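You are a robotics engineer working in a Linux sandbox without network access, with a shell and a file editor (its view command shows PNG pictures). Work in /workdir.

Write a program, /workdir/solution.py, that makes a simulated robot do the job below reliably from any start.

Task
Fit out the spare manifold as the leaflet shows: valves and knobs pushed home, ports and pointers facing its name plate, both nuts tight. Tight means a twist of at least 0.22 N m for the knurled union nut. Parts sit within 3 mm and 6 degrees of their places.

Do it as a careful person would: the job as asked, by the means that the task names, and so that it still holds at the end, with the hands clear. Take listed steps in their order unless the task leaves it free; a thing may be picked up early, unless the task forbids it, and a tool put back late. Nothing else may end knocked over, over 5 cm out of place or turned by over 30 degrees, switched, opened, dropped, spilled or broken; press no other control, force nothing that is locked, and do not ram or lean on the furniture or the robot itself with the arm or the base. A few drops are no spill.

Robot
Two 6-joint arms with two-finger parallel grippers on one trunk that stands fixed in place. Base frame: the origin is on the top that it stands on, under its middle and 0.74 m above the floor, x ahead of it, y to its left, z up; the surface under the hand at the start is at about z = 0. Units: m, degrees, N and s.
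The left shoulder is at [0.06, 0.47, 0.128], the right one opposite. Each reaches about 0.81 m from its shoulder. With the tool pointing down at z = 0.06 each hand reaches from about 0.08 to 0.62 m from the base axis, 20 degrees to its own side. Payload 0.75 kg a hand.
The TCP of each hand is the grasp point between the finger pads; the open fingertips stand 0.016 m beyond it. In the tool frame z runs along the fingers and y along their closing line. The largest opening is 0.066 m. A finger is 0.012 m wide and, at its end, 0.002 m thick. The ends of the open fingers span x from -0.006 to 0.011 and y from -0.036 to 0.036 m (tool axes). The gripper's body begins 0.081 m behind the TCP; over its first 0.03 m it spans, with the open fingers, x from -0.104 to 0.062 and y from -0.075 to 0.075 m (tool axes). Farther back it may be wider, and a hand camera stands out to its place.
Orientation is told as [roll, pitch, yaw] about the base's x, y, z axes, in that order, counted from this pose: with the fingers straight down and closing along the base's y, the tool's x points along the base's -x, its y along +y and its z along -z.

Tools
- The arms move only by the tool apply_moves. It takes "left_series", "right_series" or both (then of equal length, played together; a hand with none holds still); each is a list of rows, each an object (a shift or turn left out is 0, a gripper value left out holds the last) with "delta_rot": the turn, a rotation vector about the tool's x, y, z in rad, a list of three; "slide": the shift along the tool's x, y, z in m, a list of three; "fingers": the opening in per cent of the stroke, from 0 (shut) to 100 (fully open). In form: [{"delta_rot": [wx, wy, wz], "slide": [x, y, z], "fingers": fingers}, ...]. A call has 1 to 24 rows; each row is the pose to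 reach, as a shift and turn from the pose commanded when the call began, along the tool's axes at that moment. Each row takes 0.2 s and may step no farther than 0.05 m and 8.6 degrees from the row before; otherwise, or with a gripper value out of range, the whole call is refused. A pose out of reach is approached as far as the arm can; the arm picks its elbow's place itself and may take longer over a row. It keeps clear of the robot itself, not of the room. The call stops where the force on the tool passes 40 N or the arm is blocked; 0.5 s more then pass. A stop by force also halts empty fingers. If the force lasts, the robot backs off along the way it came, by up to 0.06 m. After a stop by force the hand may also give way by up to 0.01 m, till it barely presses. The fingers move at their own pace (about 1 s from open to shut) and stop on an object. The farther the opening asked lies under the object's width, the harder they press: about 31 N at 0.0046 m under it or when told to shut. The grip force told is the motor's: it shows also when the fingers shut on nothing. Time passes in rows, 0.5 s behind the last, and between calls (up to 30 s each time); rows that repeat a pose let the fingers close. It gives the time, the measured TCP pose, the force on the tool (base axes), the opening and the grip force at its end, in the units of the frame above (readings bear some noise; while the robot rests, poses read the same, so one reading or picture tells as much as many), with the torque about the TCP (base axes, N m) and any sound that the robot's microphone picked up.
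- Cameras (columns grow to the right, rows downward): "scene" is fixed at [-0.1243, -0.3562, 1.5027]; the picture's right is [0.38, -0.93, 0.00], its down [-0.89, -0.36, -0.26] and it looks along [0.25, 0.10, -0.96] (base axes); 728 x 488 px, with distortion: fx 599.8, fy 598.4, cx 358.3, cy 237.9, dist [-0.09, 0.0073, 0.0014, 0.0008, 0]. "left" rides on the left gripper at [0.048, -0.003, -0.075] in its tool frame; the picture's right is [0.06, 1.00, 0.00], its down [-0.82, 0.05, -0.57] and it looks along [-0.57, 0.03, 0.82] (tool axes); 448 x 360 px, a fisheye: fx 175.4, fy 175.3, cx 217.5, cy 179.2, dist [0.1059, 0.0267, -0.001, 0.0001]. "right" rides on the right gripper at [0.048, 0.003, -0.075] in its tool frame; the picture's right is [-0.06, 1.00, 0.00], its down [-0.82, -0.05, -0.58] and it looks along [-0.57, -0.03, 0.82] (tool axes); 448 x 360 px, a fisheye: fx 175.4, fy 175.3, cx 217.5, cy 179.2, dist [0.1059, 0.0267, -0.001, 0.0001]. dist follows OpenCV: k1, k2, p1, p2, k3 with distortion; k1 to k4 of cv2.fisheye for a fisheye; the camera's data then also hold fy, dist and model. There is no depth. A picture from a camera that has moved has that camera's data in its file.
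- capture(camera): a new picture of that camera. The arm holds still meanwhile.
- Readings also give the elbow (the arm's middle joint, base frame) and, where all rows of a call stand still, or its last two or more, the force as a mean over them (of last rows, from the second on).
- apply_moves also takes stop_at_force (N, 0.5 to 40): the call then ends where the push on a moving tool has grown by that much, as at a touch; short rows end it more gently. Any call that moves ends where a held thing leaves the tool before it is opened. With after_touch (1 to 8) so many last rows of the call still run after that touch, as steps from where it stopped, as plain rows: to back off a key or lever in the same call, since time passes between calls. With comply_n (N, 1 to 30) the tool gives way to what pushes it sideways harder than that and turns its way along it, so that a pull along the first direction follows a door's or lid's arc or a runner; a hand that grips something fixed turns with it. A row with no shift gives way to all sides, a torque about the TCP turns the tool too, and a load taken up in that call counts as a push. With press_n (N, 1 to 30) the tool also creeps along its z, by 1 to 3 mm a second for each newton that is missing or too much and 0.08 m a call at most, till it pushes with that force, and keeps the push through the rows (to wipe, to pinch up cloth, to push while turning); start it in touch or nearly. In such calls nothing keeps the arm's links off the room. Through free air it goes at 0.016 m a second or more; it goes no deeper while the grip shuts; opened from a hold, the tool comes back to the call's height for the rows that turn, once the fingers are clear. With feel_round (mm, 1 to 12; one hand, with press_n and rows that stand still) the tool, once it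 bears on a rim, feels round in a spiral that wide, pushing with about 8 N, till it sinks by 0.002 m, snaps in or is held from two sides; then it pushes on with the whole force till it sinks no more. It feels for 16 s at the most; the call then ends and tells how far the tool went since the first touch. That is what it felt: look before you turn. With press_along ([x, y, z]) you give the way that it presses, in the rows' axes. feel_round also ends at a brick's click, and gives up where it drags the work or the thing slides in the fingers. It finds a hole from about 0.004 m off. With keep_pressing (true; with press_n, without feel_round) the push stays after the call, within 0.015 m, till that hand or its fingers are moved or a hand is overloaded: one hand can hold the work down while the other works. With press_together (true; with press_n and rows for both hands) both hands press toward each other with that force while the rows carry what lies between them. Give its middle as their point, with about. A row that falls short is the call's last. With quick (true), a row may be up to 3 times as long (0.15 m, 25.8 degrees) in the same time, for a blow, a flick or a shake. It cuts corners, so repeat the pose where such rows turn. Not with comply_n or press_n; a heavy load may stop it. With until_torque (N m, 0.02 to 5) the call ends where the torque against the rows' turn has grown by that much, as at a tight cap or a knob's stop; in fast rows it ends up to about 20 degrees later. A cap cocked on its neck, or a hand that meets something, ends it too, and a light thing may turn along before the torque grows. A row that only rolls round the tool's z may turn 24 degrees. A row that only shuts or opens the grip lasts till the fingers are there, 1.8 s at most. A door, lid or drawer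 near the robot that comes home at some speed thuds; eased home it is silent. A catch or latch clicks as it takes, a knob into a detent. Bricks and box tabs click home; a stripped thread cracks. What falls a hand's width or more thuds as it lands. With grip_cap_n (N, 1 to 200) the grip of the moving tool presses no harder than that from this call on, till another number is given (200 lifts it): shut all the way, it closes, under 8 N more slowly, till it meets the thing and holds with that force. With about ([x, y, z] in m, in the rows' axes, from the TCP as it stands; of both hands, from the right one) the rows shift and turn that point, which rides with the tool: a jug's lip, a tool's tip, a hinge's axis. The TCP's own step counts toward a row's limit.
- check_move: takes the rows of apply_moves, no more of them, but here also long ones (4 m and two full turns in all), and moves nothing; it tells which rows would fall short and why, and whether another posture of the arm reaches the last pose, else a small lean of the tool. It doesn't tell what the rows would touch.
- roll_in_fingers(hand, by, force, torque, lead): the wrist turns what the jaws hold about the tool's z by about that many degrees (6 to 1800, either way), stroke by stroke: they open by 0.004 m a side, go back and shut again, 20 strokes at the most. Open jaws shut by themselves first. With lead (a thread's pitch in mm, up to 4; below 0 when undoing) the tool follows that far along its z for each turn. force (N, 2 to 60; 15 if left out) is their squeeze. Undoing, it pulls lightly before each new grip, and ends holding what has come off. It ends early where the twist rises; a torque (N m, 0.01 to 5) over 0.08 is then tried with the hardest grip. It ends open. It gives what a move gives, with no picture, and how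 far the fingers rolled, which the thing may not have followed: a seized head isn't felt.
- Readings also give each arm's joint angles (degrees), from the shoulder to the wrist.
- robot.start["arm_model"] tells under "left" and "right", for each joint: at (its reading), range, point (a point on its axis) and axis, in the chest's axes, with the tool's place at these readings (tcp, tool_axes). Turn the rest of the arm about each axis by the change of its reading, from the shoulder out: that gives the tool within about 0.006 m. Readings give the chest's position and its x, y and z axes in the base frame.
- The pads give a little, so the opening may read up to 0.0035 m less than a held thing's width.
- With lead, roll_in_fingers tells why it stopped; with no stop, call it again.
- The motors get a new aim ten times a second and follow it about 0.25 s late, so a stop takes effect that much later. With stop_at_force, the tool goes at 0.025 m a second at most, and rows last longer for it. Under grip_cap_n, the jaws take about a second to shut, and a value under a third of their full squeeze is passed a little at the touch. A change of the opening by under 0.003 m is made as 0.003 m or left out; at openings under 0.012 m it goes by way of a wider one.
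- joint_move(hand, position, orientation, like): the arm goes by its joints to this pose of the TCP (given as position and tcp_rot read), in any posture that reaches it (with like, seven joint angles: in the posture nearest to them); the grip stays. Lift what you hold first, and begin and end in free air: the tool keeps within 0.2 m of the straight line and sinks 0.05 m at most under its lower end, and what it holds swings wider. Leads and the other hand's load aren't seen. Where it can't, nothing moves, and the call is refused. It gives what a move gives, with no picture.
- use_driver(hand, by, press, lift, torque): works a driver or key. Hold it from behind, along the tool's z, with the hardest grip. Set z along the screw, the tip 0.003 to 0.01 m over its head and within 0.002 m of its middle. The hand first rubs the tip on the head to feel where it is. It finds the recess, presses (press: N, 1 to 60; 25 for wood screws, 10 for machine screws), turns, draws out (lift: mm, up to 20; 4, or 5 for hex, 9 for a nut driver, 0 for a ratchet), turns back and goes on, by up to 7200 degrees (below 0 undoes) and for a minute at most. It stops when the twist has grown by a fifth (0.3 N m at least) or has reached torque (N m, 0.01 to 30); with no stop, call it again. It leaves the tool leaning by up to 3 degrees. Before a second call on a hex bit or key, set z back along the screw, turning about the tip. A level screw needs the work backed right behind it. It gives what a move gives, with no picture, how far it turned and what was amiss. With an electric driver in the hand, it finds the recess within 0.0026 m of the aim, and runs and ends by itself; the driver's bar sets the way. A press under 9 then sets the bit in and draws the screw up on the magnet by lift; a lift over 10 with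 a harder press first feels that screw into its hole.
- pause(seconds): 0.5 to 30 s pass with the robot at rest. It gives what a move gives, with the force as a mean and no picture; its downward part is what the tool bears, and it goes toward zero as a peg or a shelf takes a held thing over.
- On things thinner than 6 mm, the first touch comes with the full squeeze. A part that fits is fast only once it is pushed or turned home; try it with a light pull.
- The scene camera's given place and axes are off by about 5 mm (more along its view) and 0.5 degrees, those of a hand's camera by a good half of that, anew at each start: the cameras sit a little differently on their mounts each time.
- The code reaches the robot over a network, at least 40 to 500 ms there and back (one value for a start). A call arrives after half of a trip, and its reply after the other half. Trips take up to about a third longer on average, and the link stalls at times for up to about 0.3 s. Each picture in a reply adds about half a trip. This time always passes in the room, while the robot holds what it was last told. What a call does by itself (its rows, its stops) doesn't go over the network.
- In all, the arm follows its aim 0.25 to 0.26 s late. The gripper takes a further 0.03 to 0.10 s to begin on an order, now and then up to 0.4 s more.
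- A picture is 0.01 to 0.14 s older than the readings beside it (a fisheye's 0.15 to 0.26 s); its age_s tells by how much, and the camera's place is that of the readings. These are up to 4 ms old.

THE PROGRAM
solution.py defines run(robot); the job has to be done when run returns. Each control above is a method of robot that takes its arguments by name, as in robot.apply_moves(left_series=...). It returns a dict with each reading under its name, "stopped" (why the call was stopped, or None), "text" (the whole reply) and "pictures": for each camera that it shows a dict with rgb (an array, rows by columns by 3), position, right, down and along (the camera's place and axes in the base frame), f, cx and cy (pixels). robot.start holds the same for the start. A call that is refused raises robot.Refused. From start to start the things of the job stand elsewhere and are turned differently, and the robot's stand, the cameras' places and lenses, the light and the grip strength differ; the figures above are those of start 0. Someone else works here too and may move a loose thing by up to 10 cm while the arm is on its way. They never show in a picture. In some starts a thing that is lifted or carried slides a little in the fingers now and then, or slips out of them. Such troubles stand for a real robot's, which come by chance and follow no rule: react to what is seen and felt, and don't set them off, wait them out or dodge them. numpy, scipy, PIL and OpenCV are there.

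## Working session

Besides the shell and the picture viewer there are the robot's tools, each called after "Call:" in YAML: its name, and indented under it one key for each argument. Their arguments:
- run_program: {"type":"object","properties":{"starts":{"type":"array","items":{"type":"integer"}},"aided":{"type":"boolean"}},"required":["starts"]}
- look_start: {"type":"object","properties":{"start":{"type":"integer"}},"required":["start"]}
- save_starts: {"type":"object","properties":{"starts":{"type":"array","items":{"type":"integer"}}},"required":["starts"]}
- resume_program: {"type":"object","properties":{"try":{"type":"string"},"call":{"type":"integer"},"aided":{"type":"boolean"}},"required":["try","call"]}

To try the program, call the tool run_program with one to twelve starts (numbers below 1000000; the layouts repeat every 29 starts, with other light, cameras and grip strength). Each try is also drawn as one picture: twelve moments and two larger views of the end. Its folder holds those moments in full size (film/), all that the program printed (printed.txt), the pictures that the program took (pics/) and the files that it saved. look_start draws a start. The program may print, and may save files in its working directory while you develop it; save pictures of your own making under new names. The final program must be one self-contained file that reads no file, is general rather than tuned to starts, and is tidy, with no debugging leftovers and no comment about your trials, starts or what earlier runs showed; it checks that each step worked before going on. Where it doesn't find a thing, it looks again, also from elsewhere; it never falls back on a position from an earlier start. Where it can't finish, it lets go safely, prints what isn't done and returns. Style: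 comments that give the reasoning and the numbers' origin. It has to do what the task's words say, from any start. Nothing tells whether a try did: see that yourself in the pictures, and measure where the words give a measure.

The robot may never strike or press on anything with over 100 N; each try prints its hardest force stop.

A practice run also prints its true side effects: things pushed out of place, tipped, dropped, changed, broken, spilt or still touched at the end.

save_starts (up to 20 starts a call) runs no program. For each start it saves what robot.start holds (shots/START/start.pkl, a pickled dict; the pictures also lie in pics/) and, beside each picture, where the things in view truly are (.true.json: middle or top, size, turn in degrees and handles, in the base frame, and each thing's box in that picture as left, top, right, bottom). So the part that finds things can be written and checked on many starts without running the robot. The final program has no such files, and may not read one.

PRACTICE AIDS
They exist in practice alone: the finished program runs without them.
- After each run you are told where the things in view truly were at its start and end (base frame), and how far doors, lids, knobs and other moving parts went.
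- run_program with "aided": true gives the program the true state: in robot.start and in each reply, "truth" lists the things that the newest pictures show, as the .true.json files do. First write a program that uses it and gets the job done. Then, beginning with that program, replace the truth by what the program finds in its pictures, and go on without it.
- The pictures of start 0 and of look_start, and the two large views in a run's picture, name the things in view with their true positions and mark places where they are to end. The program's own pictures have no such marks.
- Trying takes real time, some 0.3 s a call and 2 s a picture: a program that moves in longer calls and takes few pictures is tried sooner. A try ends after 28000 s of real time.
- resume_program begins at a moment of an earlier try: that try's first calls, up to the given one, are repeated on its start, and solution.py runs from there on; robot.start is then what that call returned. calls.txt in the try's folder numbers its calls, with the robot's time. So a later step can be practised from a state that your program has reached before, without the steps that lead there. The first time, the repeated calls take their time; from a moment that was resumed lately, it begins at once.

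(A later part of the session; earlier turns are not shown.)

View /tmp/a.png

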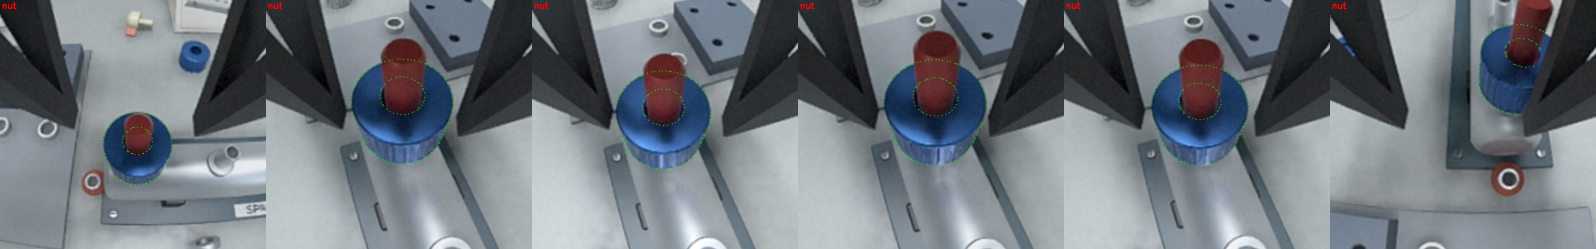

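```bash
cd /workdir; ls; wc -l src/*.py dev/*.py; cat src/a_geom.py src/b_shape.py src/c_parts.py
```

```text
dev
pics
runs
shots
solution.py
src
start0
  105 src/a_geom.py
  137 src/b_shape.py
   41 src/c_parts.py
  224 src/d_view.py
  228 src/e_arm.py
  125 src/f_find.py
   53 src/g_room.py
   67 dev/ba.py
   29 dev/ba_finger.py
   39 dev/ba_man.py
   48 dev/ba_part.py
   31 dev/base.py
    4 dev/build.py
   30 dev/cam.py
   12 dev/kerr.py
   22 dev/kerr2.py
   29 dev/kin.py
   29 dev/lib.py
   15 dev/mont.py
    6 dev/shots.py
   19 dev/tri.py
   48 dev/x1.py
   21 dev/x2.py
   33 dev/x3.py
   32 dev/x4.py
   27 dev/x5.py
   31 dev/x6.py
   22 dev/x7.py
   70 dev/x_exp.py
   13 dev/x_log.py
 1590 total
import functools

import cv2
import numpy as np
from scipy.optimize import least_squares

cv2.setNumThreads(1)

MM = 1e-3
DEG = np.pi / 180
EX, EY, EZ = np.eye(3)


# ---------------------------------------------------------------------------------------------
# Geometry. A pose is a 4 x 4 matrix.
# ---------------------------------------------------------------------------------------------

def unit(v):
    return v / np.maximum(np.linalg.norm(v, axis=-1, keepdims=True), 1e-12)


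def rot(vector):
    """The rotation matrix of a rotation vector."""
    return cv2.Rodrigues(np.asarray(vector, float))[0]


def rotvec(R):
    """The rotation vector of a rotation matrix."""
    sine = np.array([R[2, 1] - R[1, 2], R[0, 2] - R[2, 0], R[1, 0] - R[0, 1]]) / 2
    angle = np.arctan2(np.linalg.norm(sine), (np.trace(R) - 1) / 2)
    return unit(sine) * angle if angle < 3 else cv2.Rodrigues(np.array(R))[0].ravel()


def pose(R=np.eye(3), p=(0, 0, 0)):
    T = np.eye(4)
    T[:3, :3], T[:3, 3] = R, p
    return T


def shift(x=0.0, y=0.0, z=0.0):
    return pose(p=(x, y, z))


def turn(axis, angle):
    return pose(rot(axis * angle))


def inv(T):
    return pose(T[:3, :3].T, -T[:3, :3].T @ T[:3, 3])


def apply(T, points):
    return np.asarray(points) @ T[:3, :3].T + T[:3, 3]


def nudged(T, step):
    """T after a shift step[:3] and a turn step[3:], both in its own axes."""
    return T @ pose(rot(step[3:]), step[:3])


def step_between(A, B):
    """The step for which nudged(A, step) is B."""
    D = inv(A) @ B
    return np.r_[D[:3, 3], rotvec(D[:3, :3])]


def carry(T):
    """The matrix that turns a step in the axes of pose T into the same motion in the outer axes."""
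    R, p = T[:3, :3], T[:3, 3]
    return np.block([[R, np.cross(np.eye(3), p) @ R], [np.zeros((3, 3)), R]])


def spread_of(mm, degrees):
    """Six standard deviations of a step."""
    return np.r_[np.broadcast_to(mm, 3) * MM, np.broadcast_to(degrees, 3) * DEG]


def known_to(mm, degrees, T=np.eye(4)):
    """The information matrix of a thing at pose T whose place is known so well in the outer axes."""
    return carry(T).T @ np.diag(spread_of(mm, degrees) ** -2) @ carry(T)


def swing(a, b):
    """The smallest rotation that takes direction a to direction b."""
    normal = np.cross(a, b)
    if np.linalg.norm(normal) < 1e-9:
        return np.eye(3) if a @ b > 0 else rot(unit(np.cross(a, EX if abs(a[0]) < 0.9 else EY)) * np.pi)
    return rot(unit(normal) * np.arctan2(np.linalg.norm(normal), a @ b))


def angle_between(a, b):
    return np.arctan2(np.linalg.norm(np.cross(a, b)), np.dot(a, b))


def wrap(angle):
    return (angle + np.pi) % (2 * np.pi) - np.pi


def heading(v):
    return np.arctan2(v[1], v[0])


def ramp(x, low, high):
    """0 at low, rising to 1 at high."""
    return np.clip((x - low) / (high - low), 0, 1)
# ---------------------------------------------------------------------------------------------
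# Shapes: unions of cone frusta and boxes, which can tell their visible edges and what they hide.
# ---------------------------------------------------------------------------------------------

STEEL, DARK, RED, BLUE, CREAM = range(5)   # paints


class Shape:
    """Built from sizes in mm; everything it returns is in m, in the shape's own axes."""

    def __init__(self, spacing=1.0):
        self.spacing = spacing
        self.cones = np.zeros((0, 17))     # rotation (9), origin (3), r0, z0, r1, z1, paint
        self.boxes = np.zeros((0, 7))      # middle (3), half sizes (3), paint
        self.marks = np.zeros((0, 13))     # fixed edge points: place, tangent, two face normals, paint

    def _mark(self, points, tangents, normal_a, normal_b, paint):
        columns = np.broadcast_arrays(points * MM, tangents, normal_a, normal_b)
        self.marks = np.vstack([self.marks, np.c_[np.hstack(columns), np.full(len(points), paint)]])
        return self

    def circle(self, r, z, at=(0, 0, 0), R=np.eye(3), normals=((0, 1), (0, 1)), paint=STEEL):
        """A round edge; normals are those of its two faces as (outward, upward)."""
        n = max(8, int(2 * np.pi * r / self.spacing))
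        phi = np.arange(n) * 2 * np.pi / n
        out = np.c_[np.cos(phi), np.sin(phi), np.zeros(n)] @ R.T
        faces = [a * out + b * R[:, 2] for a, b in normals]
        return self._mark(at + r * out + z * R[:, 2], np.cross(R[:, 2], out), *faces, paint)

    def line(self, a, b, normal_a=EZ, normal_b=EZ, paint=STEEL):
        a, b = np.array(a, float), np.array(b, float)
        n = max(2, int(np.linalg.norm(b - a) / self.spacing))
        return self._mark(a + (np.arange(n)[:, None] + 0.5) / n * (b - a), unit(b - a), normal_a, normal_b, paint)

    def lathe(self, profile, at=(0, 0, 0), R=np.eye(3), paint=STEEL):
        """A turned body about z from (radius, height) corners, listed from the bottom up."""
        corners = np.array([(0, profile[0][1]), *profile, (0, profile[-1][1])], float)
        normals = unit(np.diff(corners, axis=0)[:, ::-1] * [1, -1])
        for i, (r, z) in enumerate(corners[1:-1]):
            self.circle(r, z, at, R, normals[i:i + 2], paint)
        for a, b in zip(corners, corners[1:]):
            if b[1] > a[1]:
                self.cones = np.vstack([self.cones, np.r_[R.ravel(), np.r_[at, a, b] * MM, paint]])
        return self

    def box(self, low, high, paint=STEEL):
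        middle, half = np.add(low, high) / 2, np.subtract(high, low) / 2
        self.boxes = np.vstack([self.boxes, np.r_[middle * MM, half * MM, paint]])
        for along, u, v in ((EX, EY, EZ), (EY, EZ, EX), (EZ, EX, EY)):
            for su, sv in ((1, 1), (1, -1), (-1, 1), (-1, -1)):
                c = middle + (su * u + sv * v) * half
                self.line(c - along * half, c + along * half, su * u, sv * v, paint)
        return self

    def _outlines(self, eye):
        """Points on the lines along which the frusta turn away from the eye."""
        R, origin = self.cones[:, :9].reshape(-1, 3, 3), self.cones[:, 9:12]
        r0, z0, r1, z1, paint = self.cones[:, 12:].T
        e = np.einsum('mij,mi->mj', R, eye - origin)
        slope = (r1 - r0) / (z1 - z0)
        cosine = (r0 + slope * (e[:, 2] - z0)) / np.maximum(np.hypot(e[:, 0], e[:, 1]), 1e-9)
        counts = np.where(abs(cosine) < 0.98, np.round((z1 - z0) / (self.spacing * MM)), 0).astype(int)
        m = np.repeat(np.arange(len(counts)), counts)
        part = (np.arange(len(m)) - (np.cumsum(counts) - counts)[m] + 0.5) / counts[m]
        m, part, side = np.r_[m, m], np.r_[part, part], np.repeat([1, -1], len(m))
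        phi = np.arctan2(e[m, 1], e[m, 0]) + side * np.arccos(cosine[m])
        out, up = np.cos(phi)[:, None] * R[m, :, 0] + np.sin(phi)[:, None] * R[m, :, 1], R[m, :, 2]
        rise, k = (part * (z1 - z0)[m])[:, None], slope[m, None]
        points = origin[m] + (r0[m, None] + k * rise) * out + (z0[m, None] + rise) * up
        return points, unit(up + k * out), unit(out - k * up), paint[m]

    def edges(self, eye):
        """Edge points that face the eye: places, tangents, outward normals (0 at creases), paints."""
        P, a, b = self.marks[:, :3], self.marks[:, 6:9], self.marks[:, 9:12]
        sight = unit(eye - P)
        fa, fb = np.sum(a * sight, 1), np.sum(b * sight, 1)
        outline = fa * fb < 0
        # A blunt crease, or one on a dark thing, shows too little contrast to be of use.
        crisp = (np.sum(a * b, 1) < 0.65) & (self.marks[:, 12] != DARK)
        keep = (np.maximum(fa, fb) > 0) & (outline | crisp | np.all(a == b, 1))
        fixed = P[keep], self.marks[keep, 3:6], ((a + b) * outline[:, None])[keep], self.marks[keep, 12]
        return [np.concatenate(pair) for pair in zip(fixed, self._outlines(eye))]

    def depths(self, eye, directions, grow=0.0):
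        """How far along each ray it enters each frustum and box, grown by that much; inf for a miss."""
        R, origin = self.cones[:, :9].reshape(-1, 3, 3), self.cones[:, 9:12]
        r0, z0, r1, z1, _ = self.cones[:, 12:].T
        ex, ey, ez = np.einsum('mij,mi->jm', R, eye - origin)
        dx, dy, dz = (directions @ R[:, :, i].T for i in range(3))
        dz = np.where(abs(dz) < 1e-9, 1e-9, dz)
        ta, tb = (z0 - max(grow, 0) - ez) / dz, (z1 + max(grow, 0) - ez) / dz
        near, away = np.maximum(np.minimum(ta, tb), 0), np.maximum(ta, tb)
        slope = (r1 - r0) / (z1 - z0)
        radius, widening = r0 + grow + slope * (ez - z0), slope * dz
        # Inside the endless cone, a t^2 + 2 b t + c is negative.
        a, b = dx * dx + dy * dy - widening ** 2, dx * ex + dy * ey - radius * widening
        c = ex * ex + ey * ey - radius ** 2
        root = b * b - a * c
        side = np.where(root > 0, c / (np.sqrt(abs(root)) - b + 1e-15), -1)
        entry = np.where((a * near + 2 * b) * near + c < 0, near, side)
        found = [np.where((near <= entry) & (entry < away), entry, np.inf)]
        safe = np.where(abs(directions) < 1e-9, 1e-9, directions)
        for box in self.boxes:
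            middle, half = (box[:3] - eye) / safe, (box[3:6] + grow) / abs(safe)
            entry = np.maximum((middle - half).max(1), 0)
            found.append(np.where(entry < (middle + half).min(1), entry, np.inf))
        return np.column_stack(found)

    def hides(self, eye, points, grow):
        distance = np.linalg.norm(points - eye, axis=1)
        return self.depths(eye, (points - eye) / distance[:, None], grow).min(1, initial=np.inf) < distance - 0.8 * MM

    def paints_seen(self, eye, directions):
        """The paint that each ray meets first; -1 for a miss."""
        depths = self.depths(eye, directions)
        paints = np.r_[self.cones[:, -1], self.boxes[:, -1]].astype(int)
        return np.where(np.isfinite(depths.min(1)), paints[depths.argmin(1)], -1)

    def distance(self, points):
        """How far each point lies outside the shape (below 0: inside)."""
        R, origin = self.cones[:, :9].reshape(-1, 3, 3), self.cones[:, 9:12]
        r0, z0, r1, z1, _ = self.cones[:, 12:].T
        x, y, z = (points @ R[:, :, i].T - np.sum(origin * R[:, :, i], 1) for i in range(3))
        slope = (r1 - r0) / (z1 - z0)
        side = (np.hypot(x, y) - r0 - slope * (np.clip(z, z0, z1) - z0)) / np.hypot(1, slope)
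        ends = np.maximum(z0 - z, z - z1)
        gaps = [np.hypot(np.maximum(side, 0), np.maximum(ends, 0)) + np.minimum(np.maximum(side, ends), 0)]
        for box in self.boxes:
            beyond = abs(points - box[:3]) - box[3:6]
            gaps.append(np.linalg.norm(np.maximum(beyond, 0), axis=1) + np.minimum(beyond.max(1), 0))
        return np.column_stack(gaps).min(1)

    def bounds(self):
        """The middle and the half sizes of a box round the shape."""
        low, high = self.marks[:, :3].min(0), self.marks[:, :3].max(0)
        return (low + high) / 2, (high - low) / 2
# ---------------------------------------------------------------------------------------------
# The things of the job, in mm, as measured in close pictures. The bench frame has its origin
# under the middle of the manifold, y along it to the left, and the name plate towards -x.
# ---------------------------------------------------------------------------------------------

PORT_Y, PORT_TOP = 162.1, 89.6
SPIGOT_YS, COLLAR_TOP, SPIGOT_TOP = (96, 32, -32, -96), 65.2, 87.8
VALVE_LENGTH, STEM_LENGTH = 78, 20.8


def make_manifold():
    s = Shape(1.5).box((-44.3, -195.3, 0), (44.3, 195.3, 4.7), DARK)
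    s.lathe([(19.8, -187.5), (23.9, -182.4), (23.9, 182.4), (19.8, 187.5)], (0, 0, 37.5), rot(-EX * np.pi / 2))
    for side in (1, -1):
        s.box((-28, side * 129.2 - 8.2, 4.7), (28, side * 129.2 + 8.2, 35), DARK)
        at = (0, side * PORT_Y, 0)
        s.lathe([(13.7, 50), (13.7, 74.1), (14, 74.1), (14, PORT_TOP)], at).circle(9.2, PORT_TOP, at)
        s.circle(2.7, 4.7, (34, side * 183.2, 0)).circle(2.7, 4.7, (-34, side * 183.2, 0))     # screws
    for y in SPIGOT_YS:
        s.lathe([(10.55, 50), (10.55, COLLAR_TOP), (6.27, COLLAR_TOP), (6.27, 85), (4.2, SPIGOT_TOP)], (0, y, 0))
    name_plate = [(-41.3, 65.1, 5.1), (-41.3, -65.1, 5.1), (-28.7, -65.1, 5.1), (-28.7, 65.1, 5.1)]
    for a, b in zip(name_plate, np.roll(name_plate, 1, 0)):
        s.line(a, b)
    return s


def make_parts():
    ring = Shape(0.7).lathe([(7, -6), (7.6, -5.4), (7.6, 5.4), (7, 6)]).circle(5.7, 6).circle(5.7, -6, normals=((0, -1),) * 2)
    ring.lathe([(9, -2.5), (11.6, -2), (13, -0.6), (13, 0.6), (11.6, 2), (9, 2.5)], paint=RED)
    plug = Shape(0.7).lathe([(13.5, 0), (13.5, 5.9), (6.95, 5.9), (6.95, 39), (6, 40)], paint=RED)
    barbs = [(6.8, 15), (6.2, 22), (6.8, 22), (6.2, 29), (6.8, 29), (5.9, 40)]
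    nipple = Shape(0.7).lathe([(13.5, 0), (13.5, 5.8), (6.8, 5.8), *barbs])
    nut = Shape(0.7).lathe([(20, 0), (20, 23), (18, 25)], paint=BLUE).circle(8.5, 25, paint=BLUE)
    valve = Shape(1).lathe([(15, 0), (15, VALVE_LENGTH)], paint=DARK)
    valve.lathe([(14, 0), (14, 51.9)], (0, 0, 38), rot(EY * 63.1 * DEG), DARK)      # the side port, towards +x
    knob = Shape(0.7).lathe([(3.8, -STEM_LENGTH), (4.75, -19.8), (4.75, 0), (14.4, 0), (14.4, 12.6), (10, 17.7)], paint=CREAM)
    knob.box((10, -2.9, 1.5), (25.5, 2.9, 16.8), RED)                               # the pointer, towards +x
    return {'ring': ring, 'plug': plug, 'nipple': nipple, 'nut': nut, 'valve': valve, 'knob': knob}


MANIFOLD, SHAPES = make_manifold(), make_parts()
```

```bash
cd /workdir; cat src/d_view.py src/e_arm.py
```

```text
# ---------------------------------------------------------------------------------------------
# Pictures, and fitting a shape's edges to them.
# ---------------------------------------------------------------------------------------------

class View:
    """One picture with its lens. pose is the camera's: x right, y down, z along the view."""

    def __init__(self, picture):
        self.rgb = picture['rgb']
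        u, _, v = np.linalg.svd(np.array([picture['right'], picture['down'], picture['along']], float).T)
        self.pose = pose(u @ v, picture['position'])
        self.focal = np.array([picture['f'], picture['fy']])
        self.centre = np.array([picture['cx'], picture['cy']])
        self.dist = np.array(picture['dist'], float)
        self.fisheye = picture['model'] == 'fisheye'
        # The lens blurs light, not grey levels, so an edge is steepest at its true place only in the
        # squared picture; gain turns a slope of that back into grey levels.
        light = cv2.GaussianBlur(np.square(self.rgb, dtype=np.float32), (0, 0), 0.6)
        self.slopes = [cv2.Scharr(light, -1, i, 1 - i, scale=1 / 32) for i in (1, 0)]
        self.gain = 0.5 / np.sqrt(light.mean(-1) + 100)
        self.clear = np.zeros(self.rgb.shape[:2], np.uint8)      # 1 where the room can be seen
        self.clear[3:-3, 3:-3] = 1
        if self.fisheye:                                         # black beyond 228 px from the middle
            rows, columns = np.indices(self.clear.shape)
            self.clear[np.hypot(columns - self.centre[0], rows - self.centre[1]) > 218] = 0

    def pixels(self, X):
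        """Where points given in the camera's axes show."""
        x, y, z, k = X[..., 0], X[..., 1], X[..., 2], self.dist
        if self.fisheye:
            r = np.maximum(np.hypot(x, y), 1e-9)
            t = np.arctan2(r, z)
            s = t * t
            scale = t * (1 + s * (k[0] + s * (k[1] + s * (k[2] + s * k[3])))) / r
            a, b = x * scale, y * scale
        else:
            x, y = x / z, y / z
            s = x * x + y * y
            scale = 1 + s * (k[0] + s * (k[1] + s * k[4]))
            a = x * scale + 2 * k[2] * x * y + k[3] * (s + 2 * x * x)
            b = y * scale + 2 * k[3] * x * y + k[2] * (s + 2 * y * y)
        return np.stack([a, b], -1) * self.focal + self.centre

    def project(self, points):
        return self.pixels(apply(inv(self.pose), points))

    def rays(self, uv):
        """The directions, in the room, in which these pixels look."""
        m = (np.asarray(uv, float) - self.centre) / self.focal
        if self.fisheye:
            r = np.maximum(np.linalg.norm(m, axis=-1, keepdims=True), 1e-9)
            t = np.linspace(0, 1.5, 300)
            t = np.interp(r, t * np.polyval([*self.dist[3::-1], 1], t * t), t)
            X = np.concatenate([m / r * np.sin(t), np.cos(t)], -1)
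        else:
            X = np.concatenate([m, np.ones_like(m[..., :1])], -1)
            for _ in range(6):
                X[..., :2] += m - (self.pixels(X) - self.centre) / self.focal
        return unit(X) @ self.pose[:3, :3].T

    def on_level(self, uv, z):
        """Where the rays of these pixels cross the height z."""
        d = self.rays(uv)
        return self.pose[:3, 3] + d * ((z - self.pose[2, 3]) / np.minimum(d[..., 2:], -1e-3))

    def shows(self, uv):
        return sample(self.clear, uv, cv2.INTER_NEAREST) > 0

    def tones(self):
        """Logarithms of red over green, blue over green and brightness, counted from the grey bench."""
        r, g, b = np.log(cv2.GaussianBlur(self.rgb.astype(np.float32), (0, 0), 0.5) + 6).transpose(2, 0, 1)
        bright = (self.clear > 0) & (g >= np.percentile(g[self.clear > 0], 40))
        # The colour casts stay within these bounds; the blue board and the green table don't.
        grey = bright & (abs(b - r) < 0.27) & (r + b - 2 * g > -0.2)
        return [tone - np.median(tone[grey if grey.any() else bright]) for tone in (r - g, b - g, g)]

    def paints(self):
        """For each pixel and paint, how well the two agree (0 to 1); steel has no colour of its own."""
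        red, blue, light = self.tones
        is_red = ramp(red, 0.15, 0.35) * ramp(blue + 1.3 * red, -0.2, 0)
        is_blue = ramp(blue - red, 0.55, 0.75)
        is_cream = ramp(-blue, 0.06, 0.13) * ramp(blue, -0.7, -0.5) * ramp(red, -0.1, -0.04) * (1 - is_red)
        is_dark = ramp(-light, 0.7, 1.1) * ramp(abs(blue - red), 0.35, 0.2)
        return np.dstack([1 - np.max([is_dark, is_red, is_blue, is_cream], 0), is_dark, is_red, is_blue, is_cream])


def sample(image, uv, how=cv2.INTER_LINEAR):
    """The image's values at an array of pixel places of any shape; 0 outside."""
    flat = np.asarray(uv, np.float32).reshape(-1, 2)
    padded = np.zeros((len(flat) // 1024 + 1, 1024, 2), np.float32)
    padded.reshape(-1, 2)[:len(flat)] = flat
    values = cv2.remap(image, padded, None, how).reshape(-1, *image.shape[2:])
    return values[:len(flat)].reshape(np.shape(uv)[:-1] + image.shape[2:])


class Edges:
    """The edges of a shape at pose T that a view should show, and the image edges near each."""

    def __init__(self, view, shape, T, others=(), gap=2.0):
        self.view, self.to_camera = view, inv(view.pose) @ T
        eye = inv(self.to_camera)[:3, 3]
        P, tangents, outward, paint = shape.edges(eye)
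        uv = view.pixels(apply(self.to_camera, P))
        keep = np.flatnonzero(view.shows(uv))
        keep = keep[~shape.hides(eye, P[keep], -0.25 * MM)]
        cells = np.floor(uv[keep] / gap) @ [1, 4096]
        keep = keep[np.unique(cells, return_index=True)[1]]
        for other, where in others:
            to_other = inv(where) @ T
            keep = keep[~other.hides(apply(to_other, eye), apply(to_other, P[keep]), 1.2 * MM)]
        self.points, self.paint, self.uv = P[keep], paint[keep], uv[keep]
        along = unit(self._motion(tangents[keep]))
        self.normals = along[:, ::-1] * [1, -1]
        side = np.sum(self._motion(outward[keep]) * self.normals, 1)
        self.outline = np.any(outward[keep] != 0, 1)
        self.normals[side < 0] *= -1

    def _motion(self, directions):
        moved = apply(self.to_camera, self.points + 1e-5 * directions)
        return (self.view.pixels(moved) - self.uv) / 1e-5

    def jacobian(self):
        """Pixels that each edge point moves across its edge for a unit step of the shape."""
        J = np.stack([np.sum(self._motion(axis) * self.normals, 1) for axis in np.eye(3)], 1)
        return np.c_[J, np.cross(self.points, J)]

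    def search(self, reach, count=4):
        """The strongest image edges within reach across each edge: offsets (px) and strengths (0 to 1)."""
        offsets = np.arange(-reach - 0.5, reach + 0.75, 0.5)
        uv = self.uv[:, None] + offsets[:, None] * self.normals[:, None]
        gx, gy = (sample(g, uv, cv2.INTER_CUBIC) for g in self.view.slopes)
        across = np.sum((gx * self.normals[:, :1, None] + gy * self.normals[:, 1:, None]) ** 2, -1) / 3
        aligned = across / (np.sum(gx * gx + gy * gy, -1) / 3 + 1e-6)
        g = np.sqrt(across)
        before, here, after = g[:, :-2], g[:, 1:-1], g[:, 2:]
        # Grain makes slopes of 1 to 2 grey levels a pixel; from 10 on an edge counts nearly in full.
        contrast = (here * sample(self.view.gain, uv[:, 1:-1])) ** 2
        strength = contrast / (contrast + 5.0 ** 2) * aligned[:, 1:-1] ** 3
        strength *= (here >= before) & (here > after) & self.view.shows(uv[:, 1:-1])
        places = offsets[1:-1] + 0.25 * (before - after) / np.minimum(before - 2 * here + after, -1e-6)
        best = np.argsort(-strength, 1)[:, :count]
        strength = np.take_along_axis(strength, best, 1)
        return np.where(strength > 0, np.take_along_axis(places, best, 1), 0), strength


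def soft_match(offsets, strength, expected, sigma):
    """For each edge point, the offset it most likely has, and how sure that is (0 to 1)."""
    likely = strength * np.exp(-0.5 * ((offsets - expected[:, None]) / sigma) ** 2)
    total = likely.sum(1)
    return (likely * offsets).sum(1) / (total + 1e-12), total / (total + 0.12)


EDGE_NOISE = 1.2   # px; some 0.3 px at each point, but neighbours err alike


def fit(views, shape, T, stiffness, reaches=(8, 4, 2), others=(), weigh=None, prior=None):
    """Move the shape from pose T till its edges lie on those of the pictures.

    stiffness is the information matrix of prior (T if left out), in the shape's own axes;
    weigh(edges, offsets) may rate the image edges. Gives the pose, the share of its edge points
    that found an edge, and what the pictures tell about the pose (an information matrix).
    """
    prior = T if prior is None else prior
    share, information = 0.0, np.zeros((6, 6))
    for reach in reaches:
        gathered = []
        for view in views:
            edges = Edges(view, shape, T, others, gap=2.0 if reach < 5 else 3.0)
            if len(edges.points) >= 8:
                offsets, strength = edges.search(reach)
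                gathered.append((edges.jacobian(), offsets, strength * (weigh(edges, offsets) if weigh else 1)))
        if not gathered:
            return T, 0.0, np.zeros((6, 6))
        J, offsets, strength = (np.concatenate(arrays) for arrays in zip(*gathered))
        pull, step = stiffness @ step_between(T, prior), np.zeros(6)
        for sigma in np.geomspace(reach / 2, max(0.5, reach / 5), 8):
            found, sure = soft_match(offsets, strength, J @ step, sigma)
            weight = sure / max(EDGE_NOISE, sigma) ** 2
            information = J.T @ (J * weight[:, None])
            step = np.linalg.solve(information + stiffness, J.T @ (weight * found) + pull)
        T, share = nudged(T, step), sure.mean()
    return T, share, information


def edge_maps(view, blur):
    """For eight directions, how near each pixel is to an edge across that direction."""
    gx, gy = view.slopes
    xx, xy, yy = (np.mean(a * b, -1) * view.gain ** 2 for a, b in ((gx, gx), (gx, gy), (gy, gy)))
    maps = []
    for phi in np.arange(8) * np.pi / 8:
        c, s = np.float32(np.cos(phi)), np.float32(np.sin(phi))
        across = c * c * xx + 2 * c * s * xy + s * s * yy
        strength = across / (across + 6.0 ** 2) * (across / (xx + yy + 1e-6)) ** 4 * view.clear
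        maps.append(cv2.GaussianBlur(cv2.dilate(strength, np.ones((3, 3))), (0, 0), blur))
    return np.array(maps)


def sweep(view, shape, T, spread, others=(), count=3000):
    """Poses near T worth fitting, best first; spread is how far the camera may be off, in its axes."""
    edges = Edges(view, shape, T, others, gap=7.0)
    if len(edges.points) < 12:
        return []
    maps = edge_maps(view, 2.0)
    bins = np.round(np.arctan2(edges.normals[:, 1], edges.normals[:, 0]) * 8 / np.pi).astype(int) % 8
    # Long parallel edges would outvote the few that fix the place along them.
    weight = (np.bincount(bins, minlength=8)[bins] + 10.0) ** -0.5
    X = apply(edges.to_camera, edges.points).astype(np.float32)
    random = np.random.default_rng(0)

    def rate(steps):
        steps = steps.astype(np.float32)[:, None]
        uv = np.round(view.pixels(X + steps[..., :3] + np.cross(steps[..., 3:], X))).astype(int)
        return maps[bins, uv[..., 1].clip(0, maps.shape[1] - 1), uv[..., 0].clip(0, maps.shape[2] - 1)] @ weight

    steps = random.normal(size=(count, 6)) * spread
    steps = steps[np.argsort(-rate(steps))[:8]]
    for scale in (0.3, 0.2, 0.1):
        tries = steps[:, None] + random.normal(size=(len(steps), 80, 6)) * spread * scale
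        tries[:, 0] = steps
        scores = rate(tries.reshape(-1, 6)).reshape(len(steps), -1)
        steps = tries[np.arange(len(steps)), scores.argmax(1)]
    return [nudged(view.pose, step) @ edges.to_camera for step in steps[np.argsort(-scores.max(1))]]
# ---------------------------------------------------------------------------------------------
# The arms: kinematics, calibration on the manifold, and moves that allow for the joints' friction.
# ---------------------------------------------------------------------------------------------

UPPER_ARM, FOREARM, HAND = np.array([0.05955, 0, 0.3]), 0.3, 0.1997        # from robot.start['arm_model']
# The joints' ranges, narrowed by the 5 degrees that a reading may be off and away from the
# stretched elbow and the straight wrist, where small moves of the tool need large ones of the joints.
LOWEST, HIGHEST = np.array([-165, -95, 14, -150, 14, -168]) * DEG, np.array([165, 64, 168, 150, 120, 168]) * DEG
# Each joint stays put till its command leads it by this much; the shoulder and elbow also sag.
SLACK = np.array([0.1, 0.85, 0.42, 0.2, 0.22, 0.17]) * DEG
SAG = np.array([0, -0.6, -0.3, 0, 0, 0]) * DEG
FULL_OPENING = 0.0659
CAMERA_MOUNTS = {'left': pose(rot(np.array([-28.14, -26.45, 83.64]) * DEG), (0.04774, -0.0029, -0.075)),
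                 'right': pose(rot(np.array([-26.88, -28.6, 90.19]) * DEG), (0.04774, 0.003, -0.075))}
# A finger's corners in tool axes (mm, y from its pad): the two of its tip, and up its two sharp edges.
FINGER_CORNERS = np.array([(9.06, 0.03, 16.3), (-1.1, -0.1, 16.1), (19.75, 24.26, -38), (-27.42, 7.33, -55)])
FINGER_OUTLINE = np.array([(9.3, -0.3, 16.6), (-1.3, -0.4, 16.4), (-27.4, 7, -55), (-25, 6, -80), (-20, 35, -80),
                           (20, 35, -80), (21, 27, -62), (26, 26, -58), (27, 24, -46), (19.8, 24.5, -38)])


def about(axis, angles):
    """Rotations about x, y or z (0, 1, 2) for an array of angles."""
    R = np.zeros(np.shape(angles) + (3, 3))
    i, j = (axis + 1) % 3, (axis + 2) % 3
    R[..., axis, axis] = 1
    R[..., i, i] = R[..., j, j] = np.cos(angles)
    R[..., j, i], R[..., i, j] = np.sin(angles), -np.sin(angles)
    return R


def links(q):
    """For arrays of joint angles: the elbow, the wrist and the tool's pose, counted from the shoulder."""
    q = np.moveaxis(q, -1, 0)
    R = about(2, q[0]) @ about(1, q[1])
    elbow = R @ UPPER_ARM
    R = R @ about(1, q[2] - np.pi / 2)
    wrist = elbow + FOREARM * R[..., 0]
    R = R @ about(0, q[3]) @ about(1, q[4]) @ about(0, q[5]) @ about(1, np.pi / 2)
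    T = np.zeros(R.shape[:-2] + (4, 4))
    T[..., :3, :3], T[..., :3, 3], T[..., 3, 3] = R, wrist + HAND * R[..., 2], 1
    return elbow, wrist, T


def forward(q):
    return links(q)[2]


def inverse(T):
    """The joint angles, elbow up, for arrays of tool poses; out of reach the arm is stretched."""
    x, y, z = np.moveaxis(T[..., :3, 3] - HAND * T[..., :3, 2], -1, 0)
    out, upper = np.hypot(x, y), np.linalg.norm(UPPER_ARM)
    span = np.hypot(out, z)
    rise = np.arctan2(z, out) + np.arccos(np.clip((upper ** 2 + span ** 2 - FOREARM ** 2) / (2 * upper * span), -1, 1))
    waist, shoulder = np.arctan2(y, x), np.arctan2(UPPER_ARM[2], UPPER_ARM[0]) - rise
    dip = np.arctan2(upper * np.sin(rise) - z, out - upper * np.cos(rise))
    M = about(1, -dip) @ about(2, -waist) @ T[..., :3, :3] @ about(1, -np.pi / 2)
    return np.stack([waist, shoulder, dip - shoulder + np.pi / 2, np.arctan2(M[..., 1, 0], -M[..., 2, 0]),
                     np.arccos(np.clip(M[..., 0, 0], -1, 1)), np.arctan2(M[..., 0, 1], M[..., 0, 2])], -1)


def joint_margin(q):
    return np.minimum(q - LOWEST, HIGHEST - q).min(-1)


def upright_tool(x, y, z, yaw=0.0):
    """The tool's pose with the fingers straight down; at yaw 0 its camera is on the robot's side."""
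    return pose(about(2, yaw) @ np.diag([-1.0, 1, -1]), (x, y, z))


def finger_edges(width):
    s = Shape(1.0)
    for side in (1, -1):
        a, b, c, d = (FINGER_CORNERS + [0, width / MM / 2, 0]) * [1, side, 1]
        for start, end, first, last in ((a, b, 0.12, 0.88), (b, d, 0.03, 0.95), (a, c, 0.03, 0.9)):
            s.line(start + first * (end - start), start + last * (end - start), EX - EZ, EX - EZ)
    return s


class Link:
    """The line to the robot; it keeps the newest readings."""

    def __init__(self, robot):
        self.robot, self.readings = robot, robot.start

    def call(self, name, **arguments):
        self.readings = getattr(self.robot, name)(**arguments)
        return self.readings

    def picture(self, camera):
        return self.robot.capture(camera=camera)['pictures'][camera]


class Arm:
    """One arm. Its poses and joint angles are the true ones, in the bench frame, unless named as read."""

    def __init__(self, link, name):
        self.link, self.name, self.side = link, name, 1 if name == 'left' else -1
        self.shoulder_read = np.array([0.06, 0.47 * self.side, 0.1281])
        self.bench = np.eye(4)                   # the robot's base in the bench frame
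        self.errors = np.zeros(15)               # of the joints (6), the shoulder's place (3), the camera (6)
        self.sightings = []
        self.sag = SAG.copy()
        self.aim = forward(self.read + SAG)      # the commanded pose, which the robot doesn't tell
        # The fingers show in every picture, and so tell how the camera really sits on the hand.
        view = View(link.robot.start['pictures'][name])
        view.pose = CAMERA_MOUNTS[name]
        fingers = fit([view], finger_edges(self.width), np.eye(4), known_to(2.5, 0.2), (16, 10, 6, 4, 2, 2))[0]
        self.mount = inv(fingers) @ CAMERA_MOUNTS[name]

    def reading(self, what):
        return np.array(self.link.readings[f'{self.name}_{what}'], float)

    @property
    def width(self):
        return float(self.reading('width'))

    @property
    def read(self):
        """The joint angles as read; the tool's pose gives them finer than their own readings do."""
        roll, pitch, yaw = self.reading('tcp_rot') * DEG
        R = about(2, yaw) @ about(1, pitch) @ about(0, roll) @ np.diag([-1.0, 1, -1])
        return inverse(pose(R, self.reading('position') - self.shoulder_read))

    @property
    def q(self):
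        return self.read + self.errors[:6]

    @property
    def shoulder(self):
        return self.bench @ shift(*self.shoulder_read + self.errors[6:9])

    @property
    def tool(self):
        return self.shoulder @ forward(self.q)

    def solve(self, T):
        return inverse(inv(self.shoulder) @ T)

    # ----- seeing

    def camera_for(self, read, errors):
        tool = self.bench @ shift(*self.shoulder_read + errors[6:9]) @ forward(read + errors[:6])
        return nudged(tool @ self.mount, errors[9:])

    def look(self):
        """A picture from this hand, with the fingers masked; the arm must have come to rest."""
        view = View(self.link.picture(self.name))
        view.read, view.mount = self.read, nudged(self.mount, self.errors[9:])
        view.pose = self.camera_for(view.read, self.errors)
        view.clear[338:] = 0                     # the palm
        for side in (1, -1):
            corners = (FINGER_OUTLINE * MM + EY * self.width / 2) * [1, side, 1]
            outline = np.linspace(corners, np.roll(corners, -1, 0), 8, axis=1).reshape(-1, 3)
            uv = np.round(view.pixels(apply(inv(view.mount), outline))).astype(np.int32)
            cv2.fillPoly(view.clear, [uv], 0)
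            cv2.polylines(view.clear, [uv], True, 0, 6)
        return view

    def calibrate(self, view, seen, information):
        """Take in that this view showed the manifold at pose seen, and solve for the arm's errors anew."""
        camera = inv(seen) @ view.pose
        covariance = np.linalg.inv(carry(camera).T @ information @ carry(camera) + known_to(50, 20))
        # The model of constant joint errors holds to about 0.5 mm and 0.15 degrees.
        covariance += np.diag(spread_of(0.5, 0.15) ** 2)
        self.sightings.append((view.read, camera, np.linalg.cholesky(np.linalg.inv(covariance)).T))
        del self.sightings[12:-14]               # the survey's, which lie wide apart, and the newest
        expected = np.r_[np.full(6, 2.5 * DEG), np.full(3, 10 * MM), spread_of(0.4, 0.15)]

        def misfit(errors):
            steps = [weight @ step_between(camera, self.camera_for(read, errors)) for read, camera, weight in self.sightings]
            return np.r_[np.concatenate(steps), errors / expected]

        self.errors = least_squares(misfit, self.errors, x_scale=expected, loss='soft_l1', f_scale=2, max_nfev=6).x
        view.pose = self.camera_for(view.read, self.errors)

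    # ----- moving

    def send(self, aims, width=None, **options):
        """Command these poses, one a row; gives why the robot stopped, or None."""
        for first in range(0, len(aims), 24):
            steps = [step_between(self.aim, aim) for aim in aims[first:first + 24]]
            rows = [{'slide': step[:3].tolist(), 'delta_rot': step[3:].tolist()} for step in steps]
            if width is not None:
                rows[0]['fingers'] = float(np.clip(100 * width / FULL_OPENING, 0, 100))
            stopped = self.link.call('apply_moves', **{f'{self.name}_series': rows}, **options)['stopped']
            if stopped:                          # the robot then holds the place that it has reached
                self.aim = forward(self.read)
                return stopped
            self.aim = nudged(self.aim, steps[-1])
        return None

    def follow(self, joints, width=None, rest=0, **options):
        """Go through these joint angles, each command leading its joint by just its slack."""
        start, lead, commands = self.read, np.zeros(6), [inverse(self.aim)]
        goals = np.array(joints) - self.errors[:6]
        for goal, step in zip(goals, np.diff([start, *goals], axis=0)):
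            lead = np.clip(lead + step / (0.1 * DEG), -1, 1)
            command = goal + self.sag + lead * SLACK
            jump = step_between(forward(commands[-1]), forward(command))
            rows = max(np.linalg.norm(jump[:3]) / 0.045, np.linalg.norm(jump[3:]) / (8 * DEG))
            commands.extend(np.linspace(commands[-1], command, int(rows) + 2)[1:])
        stopped = self.send(forward(np.array(commands[1:] + commands[-1:] * rest)), width, **options)
        if not stopped and not options:
            # A joint that has moved trails by its whole slack, which tells where the middle of that lies.
            lag, moved = commands[-1] - self.read, abs(self.read - start) > 0.15 * DEG
            shown = lag - lead * SLACK
            self.sag = np.where(moved & (abs(lead) == 1), 0.3 * self.sag + 0.7 * shown,
                                np.clip(self.sag, lag - SLACK, lag + SLACK))
        return stopped

    def line(self, goal, pace=0.02, width=None, rest=0, **options):
        """Take the tool straight to the goal, by at most pace a row."""
        start = self.tool
        step = step_between(start, goal)
        rows = int(max(np.linalg.norm(step[:3]) / pace, np.linalg.norm(step[3:]) / (6 * DEG))) + 1
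        poses = np.array([nudged(start, step * (i + 1) / rows) for i in range(rows)])
        return self.follow(self.solve(poses), width, rest, **options)

    def swing_to(self, q, width=None, rest=0):
        """Turn all joints evenly to the angles q."""
        start = self.q
        poses = forward(np.linspace(start, q, 9))
        steps = np.array([step_between(a, b) for a, b in zip(poses, poses[1:])])
        rows = 8 * max(np.linalg.norm(steps[:, :3], axis=1).max() / 0.04, np.linalg.norm(steps[:, 3:], axis=1).max() / (7.5 * DEG))
        return self.follow(np.linspace(start, q, int(rows) + 2)[1:], width, rest)

    def grip(self, width, **options):
        return self.send([self.aim], width, **options)
```

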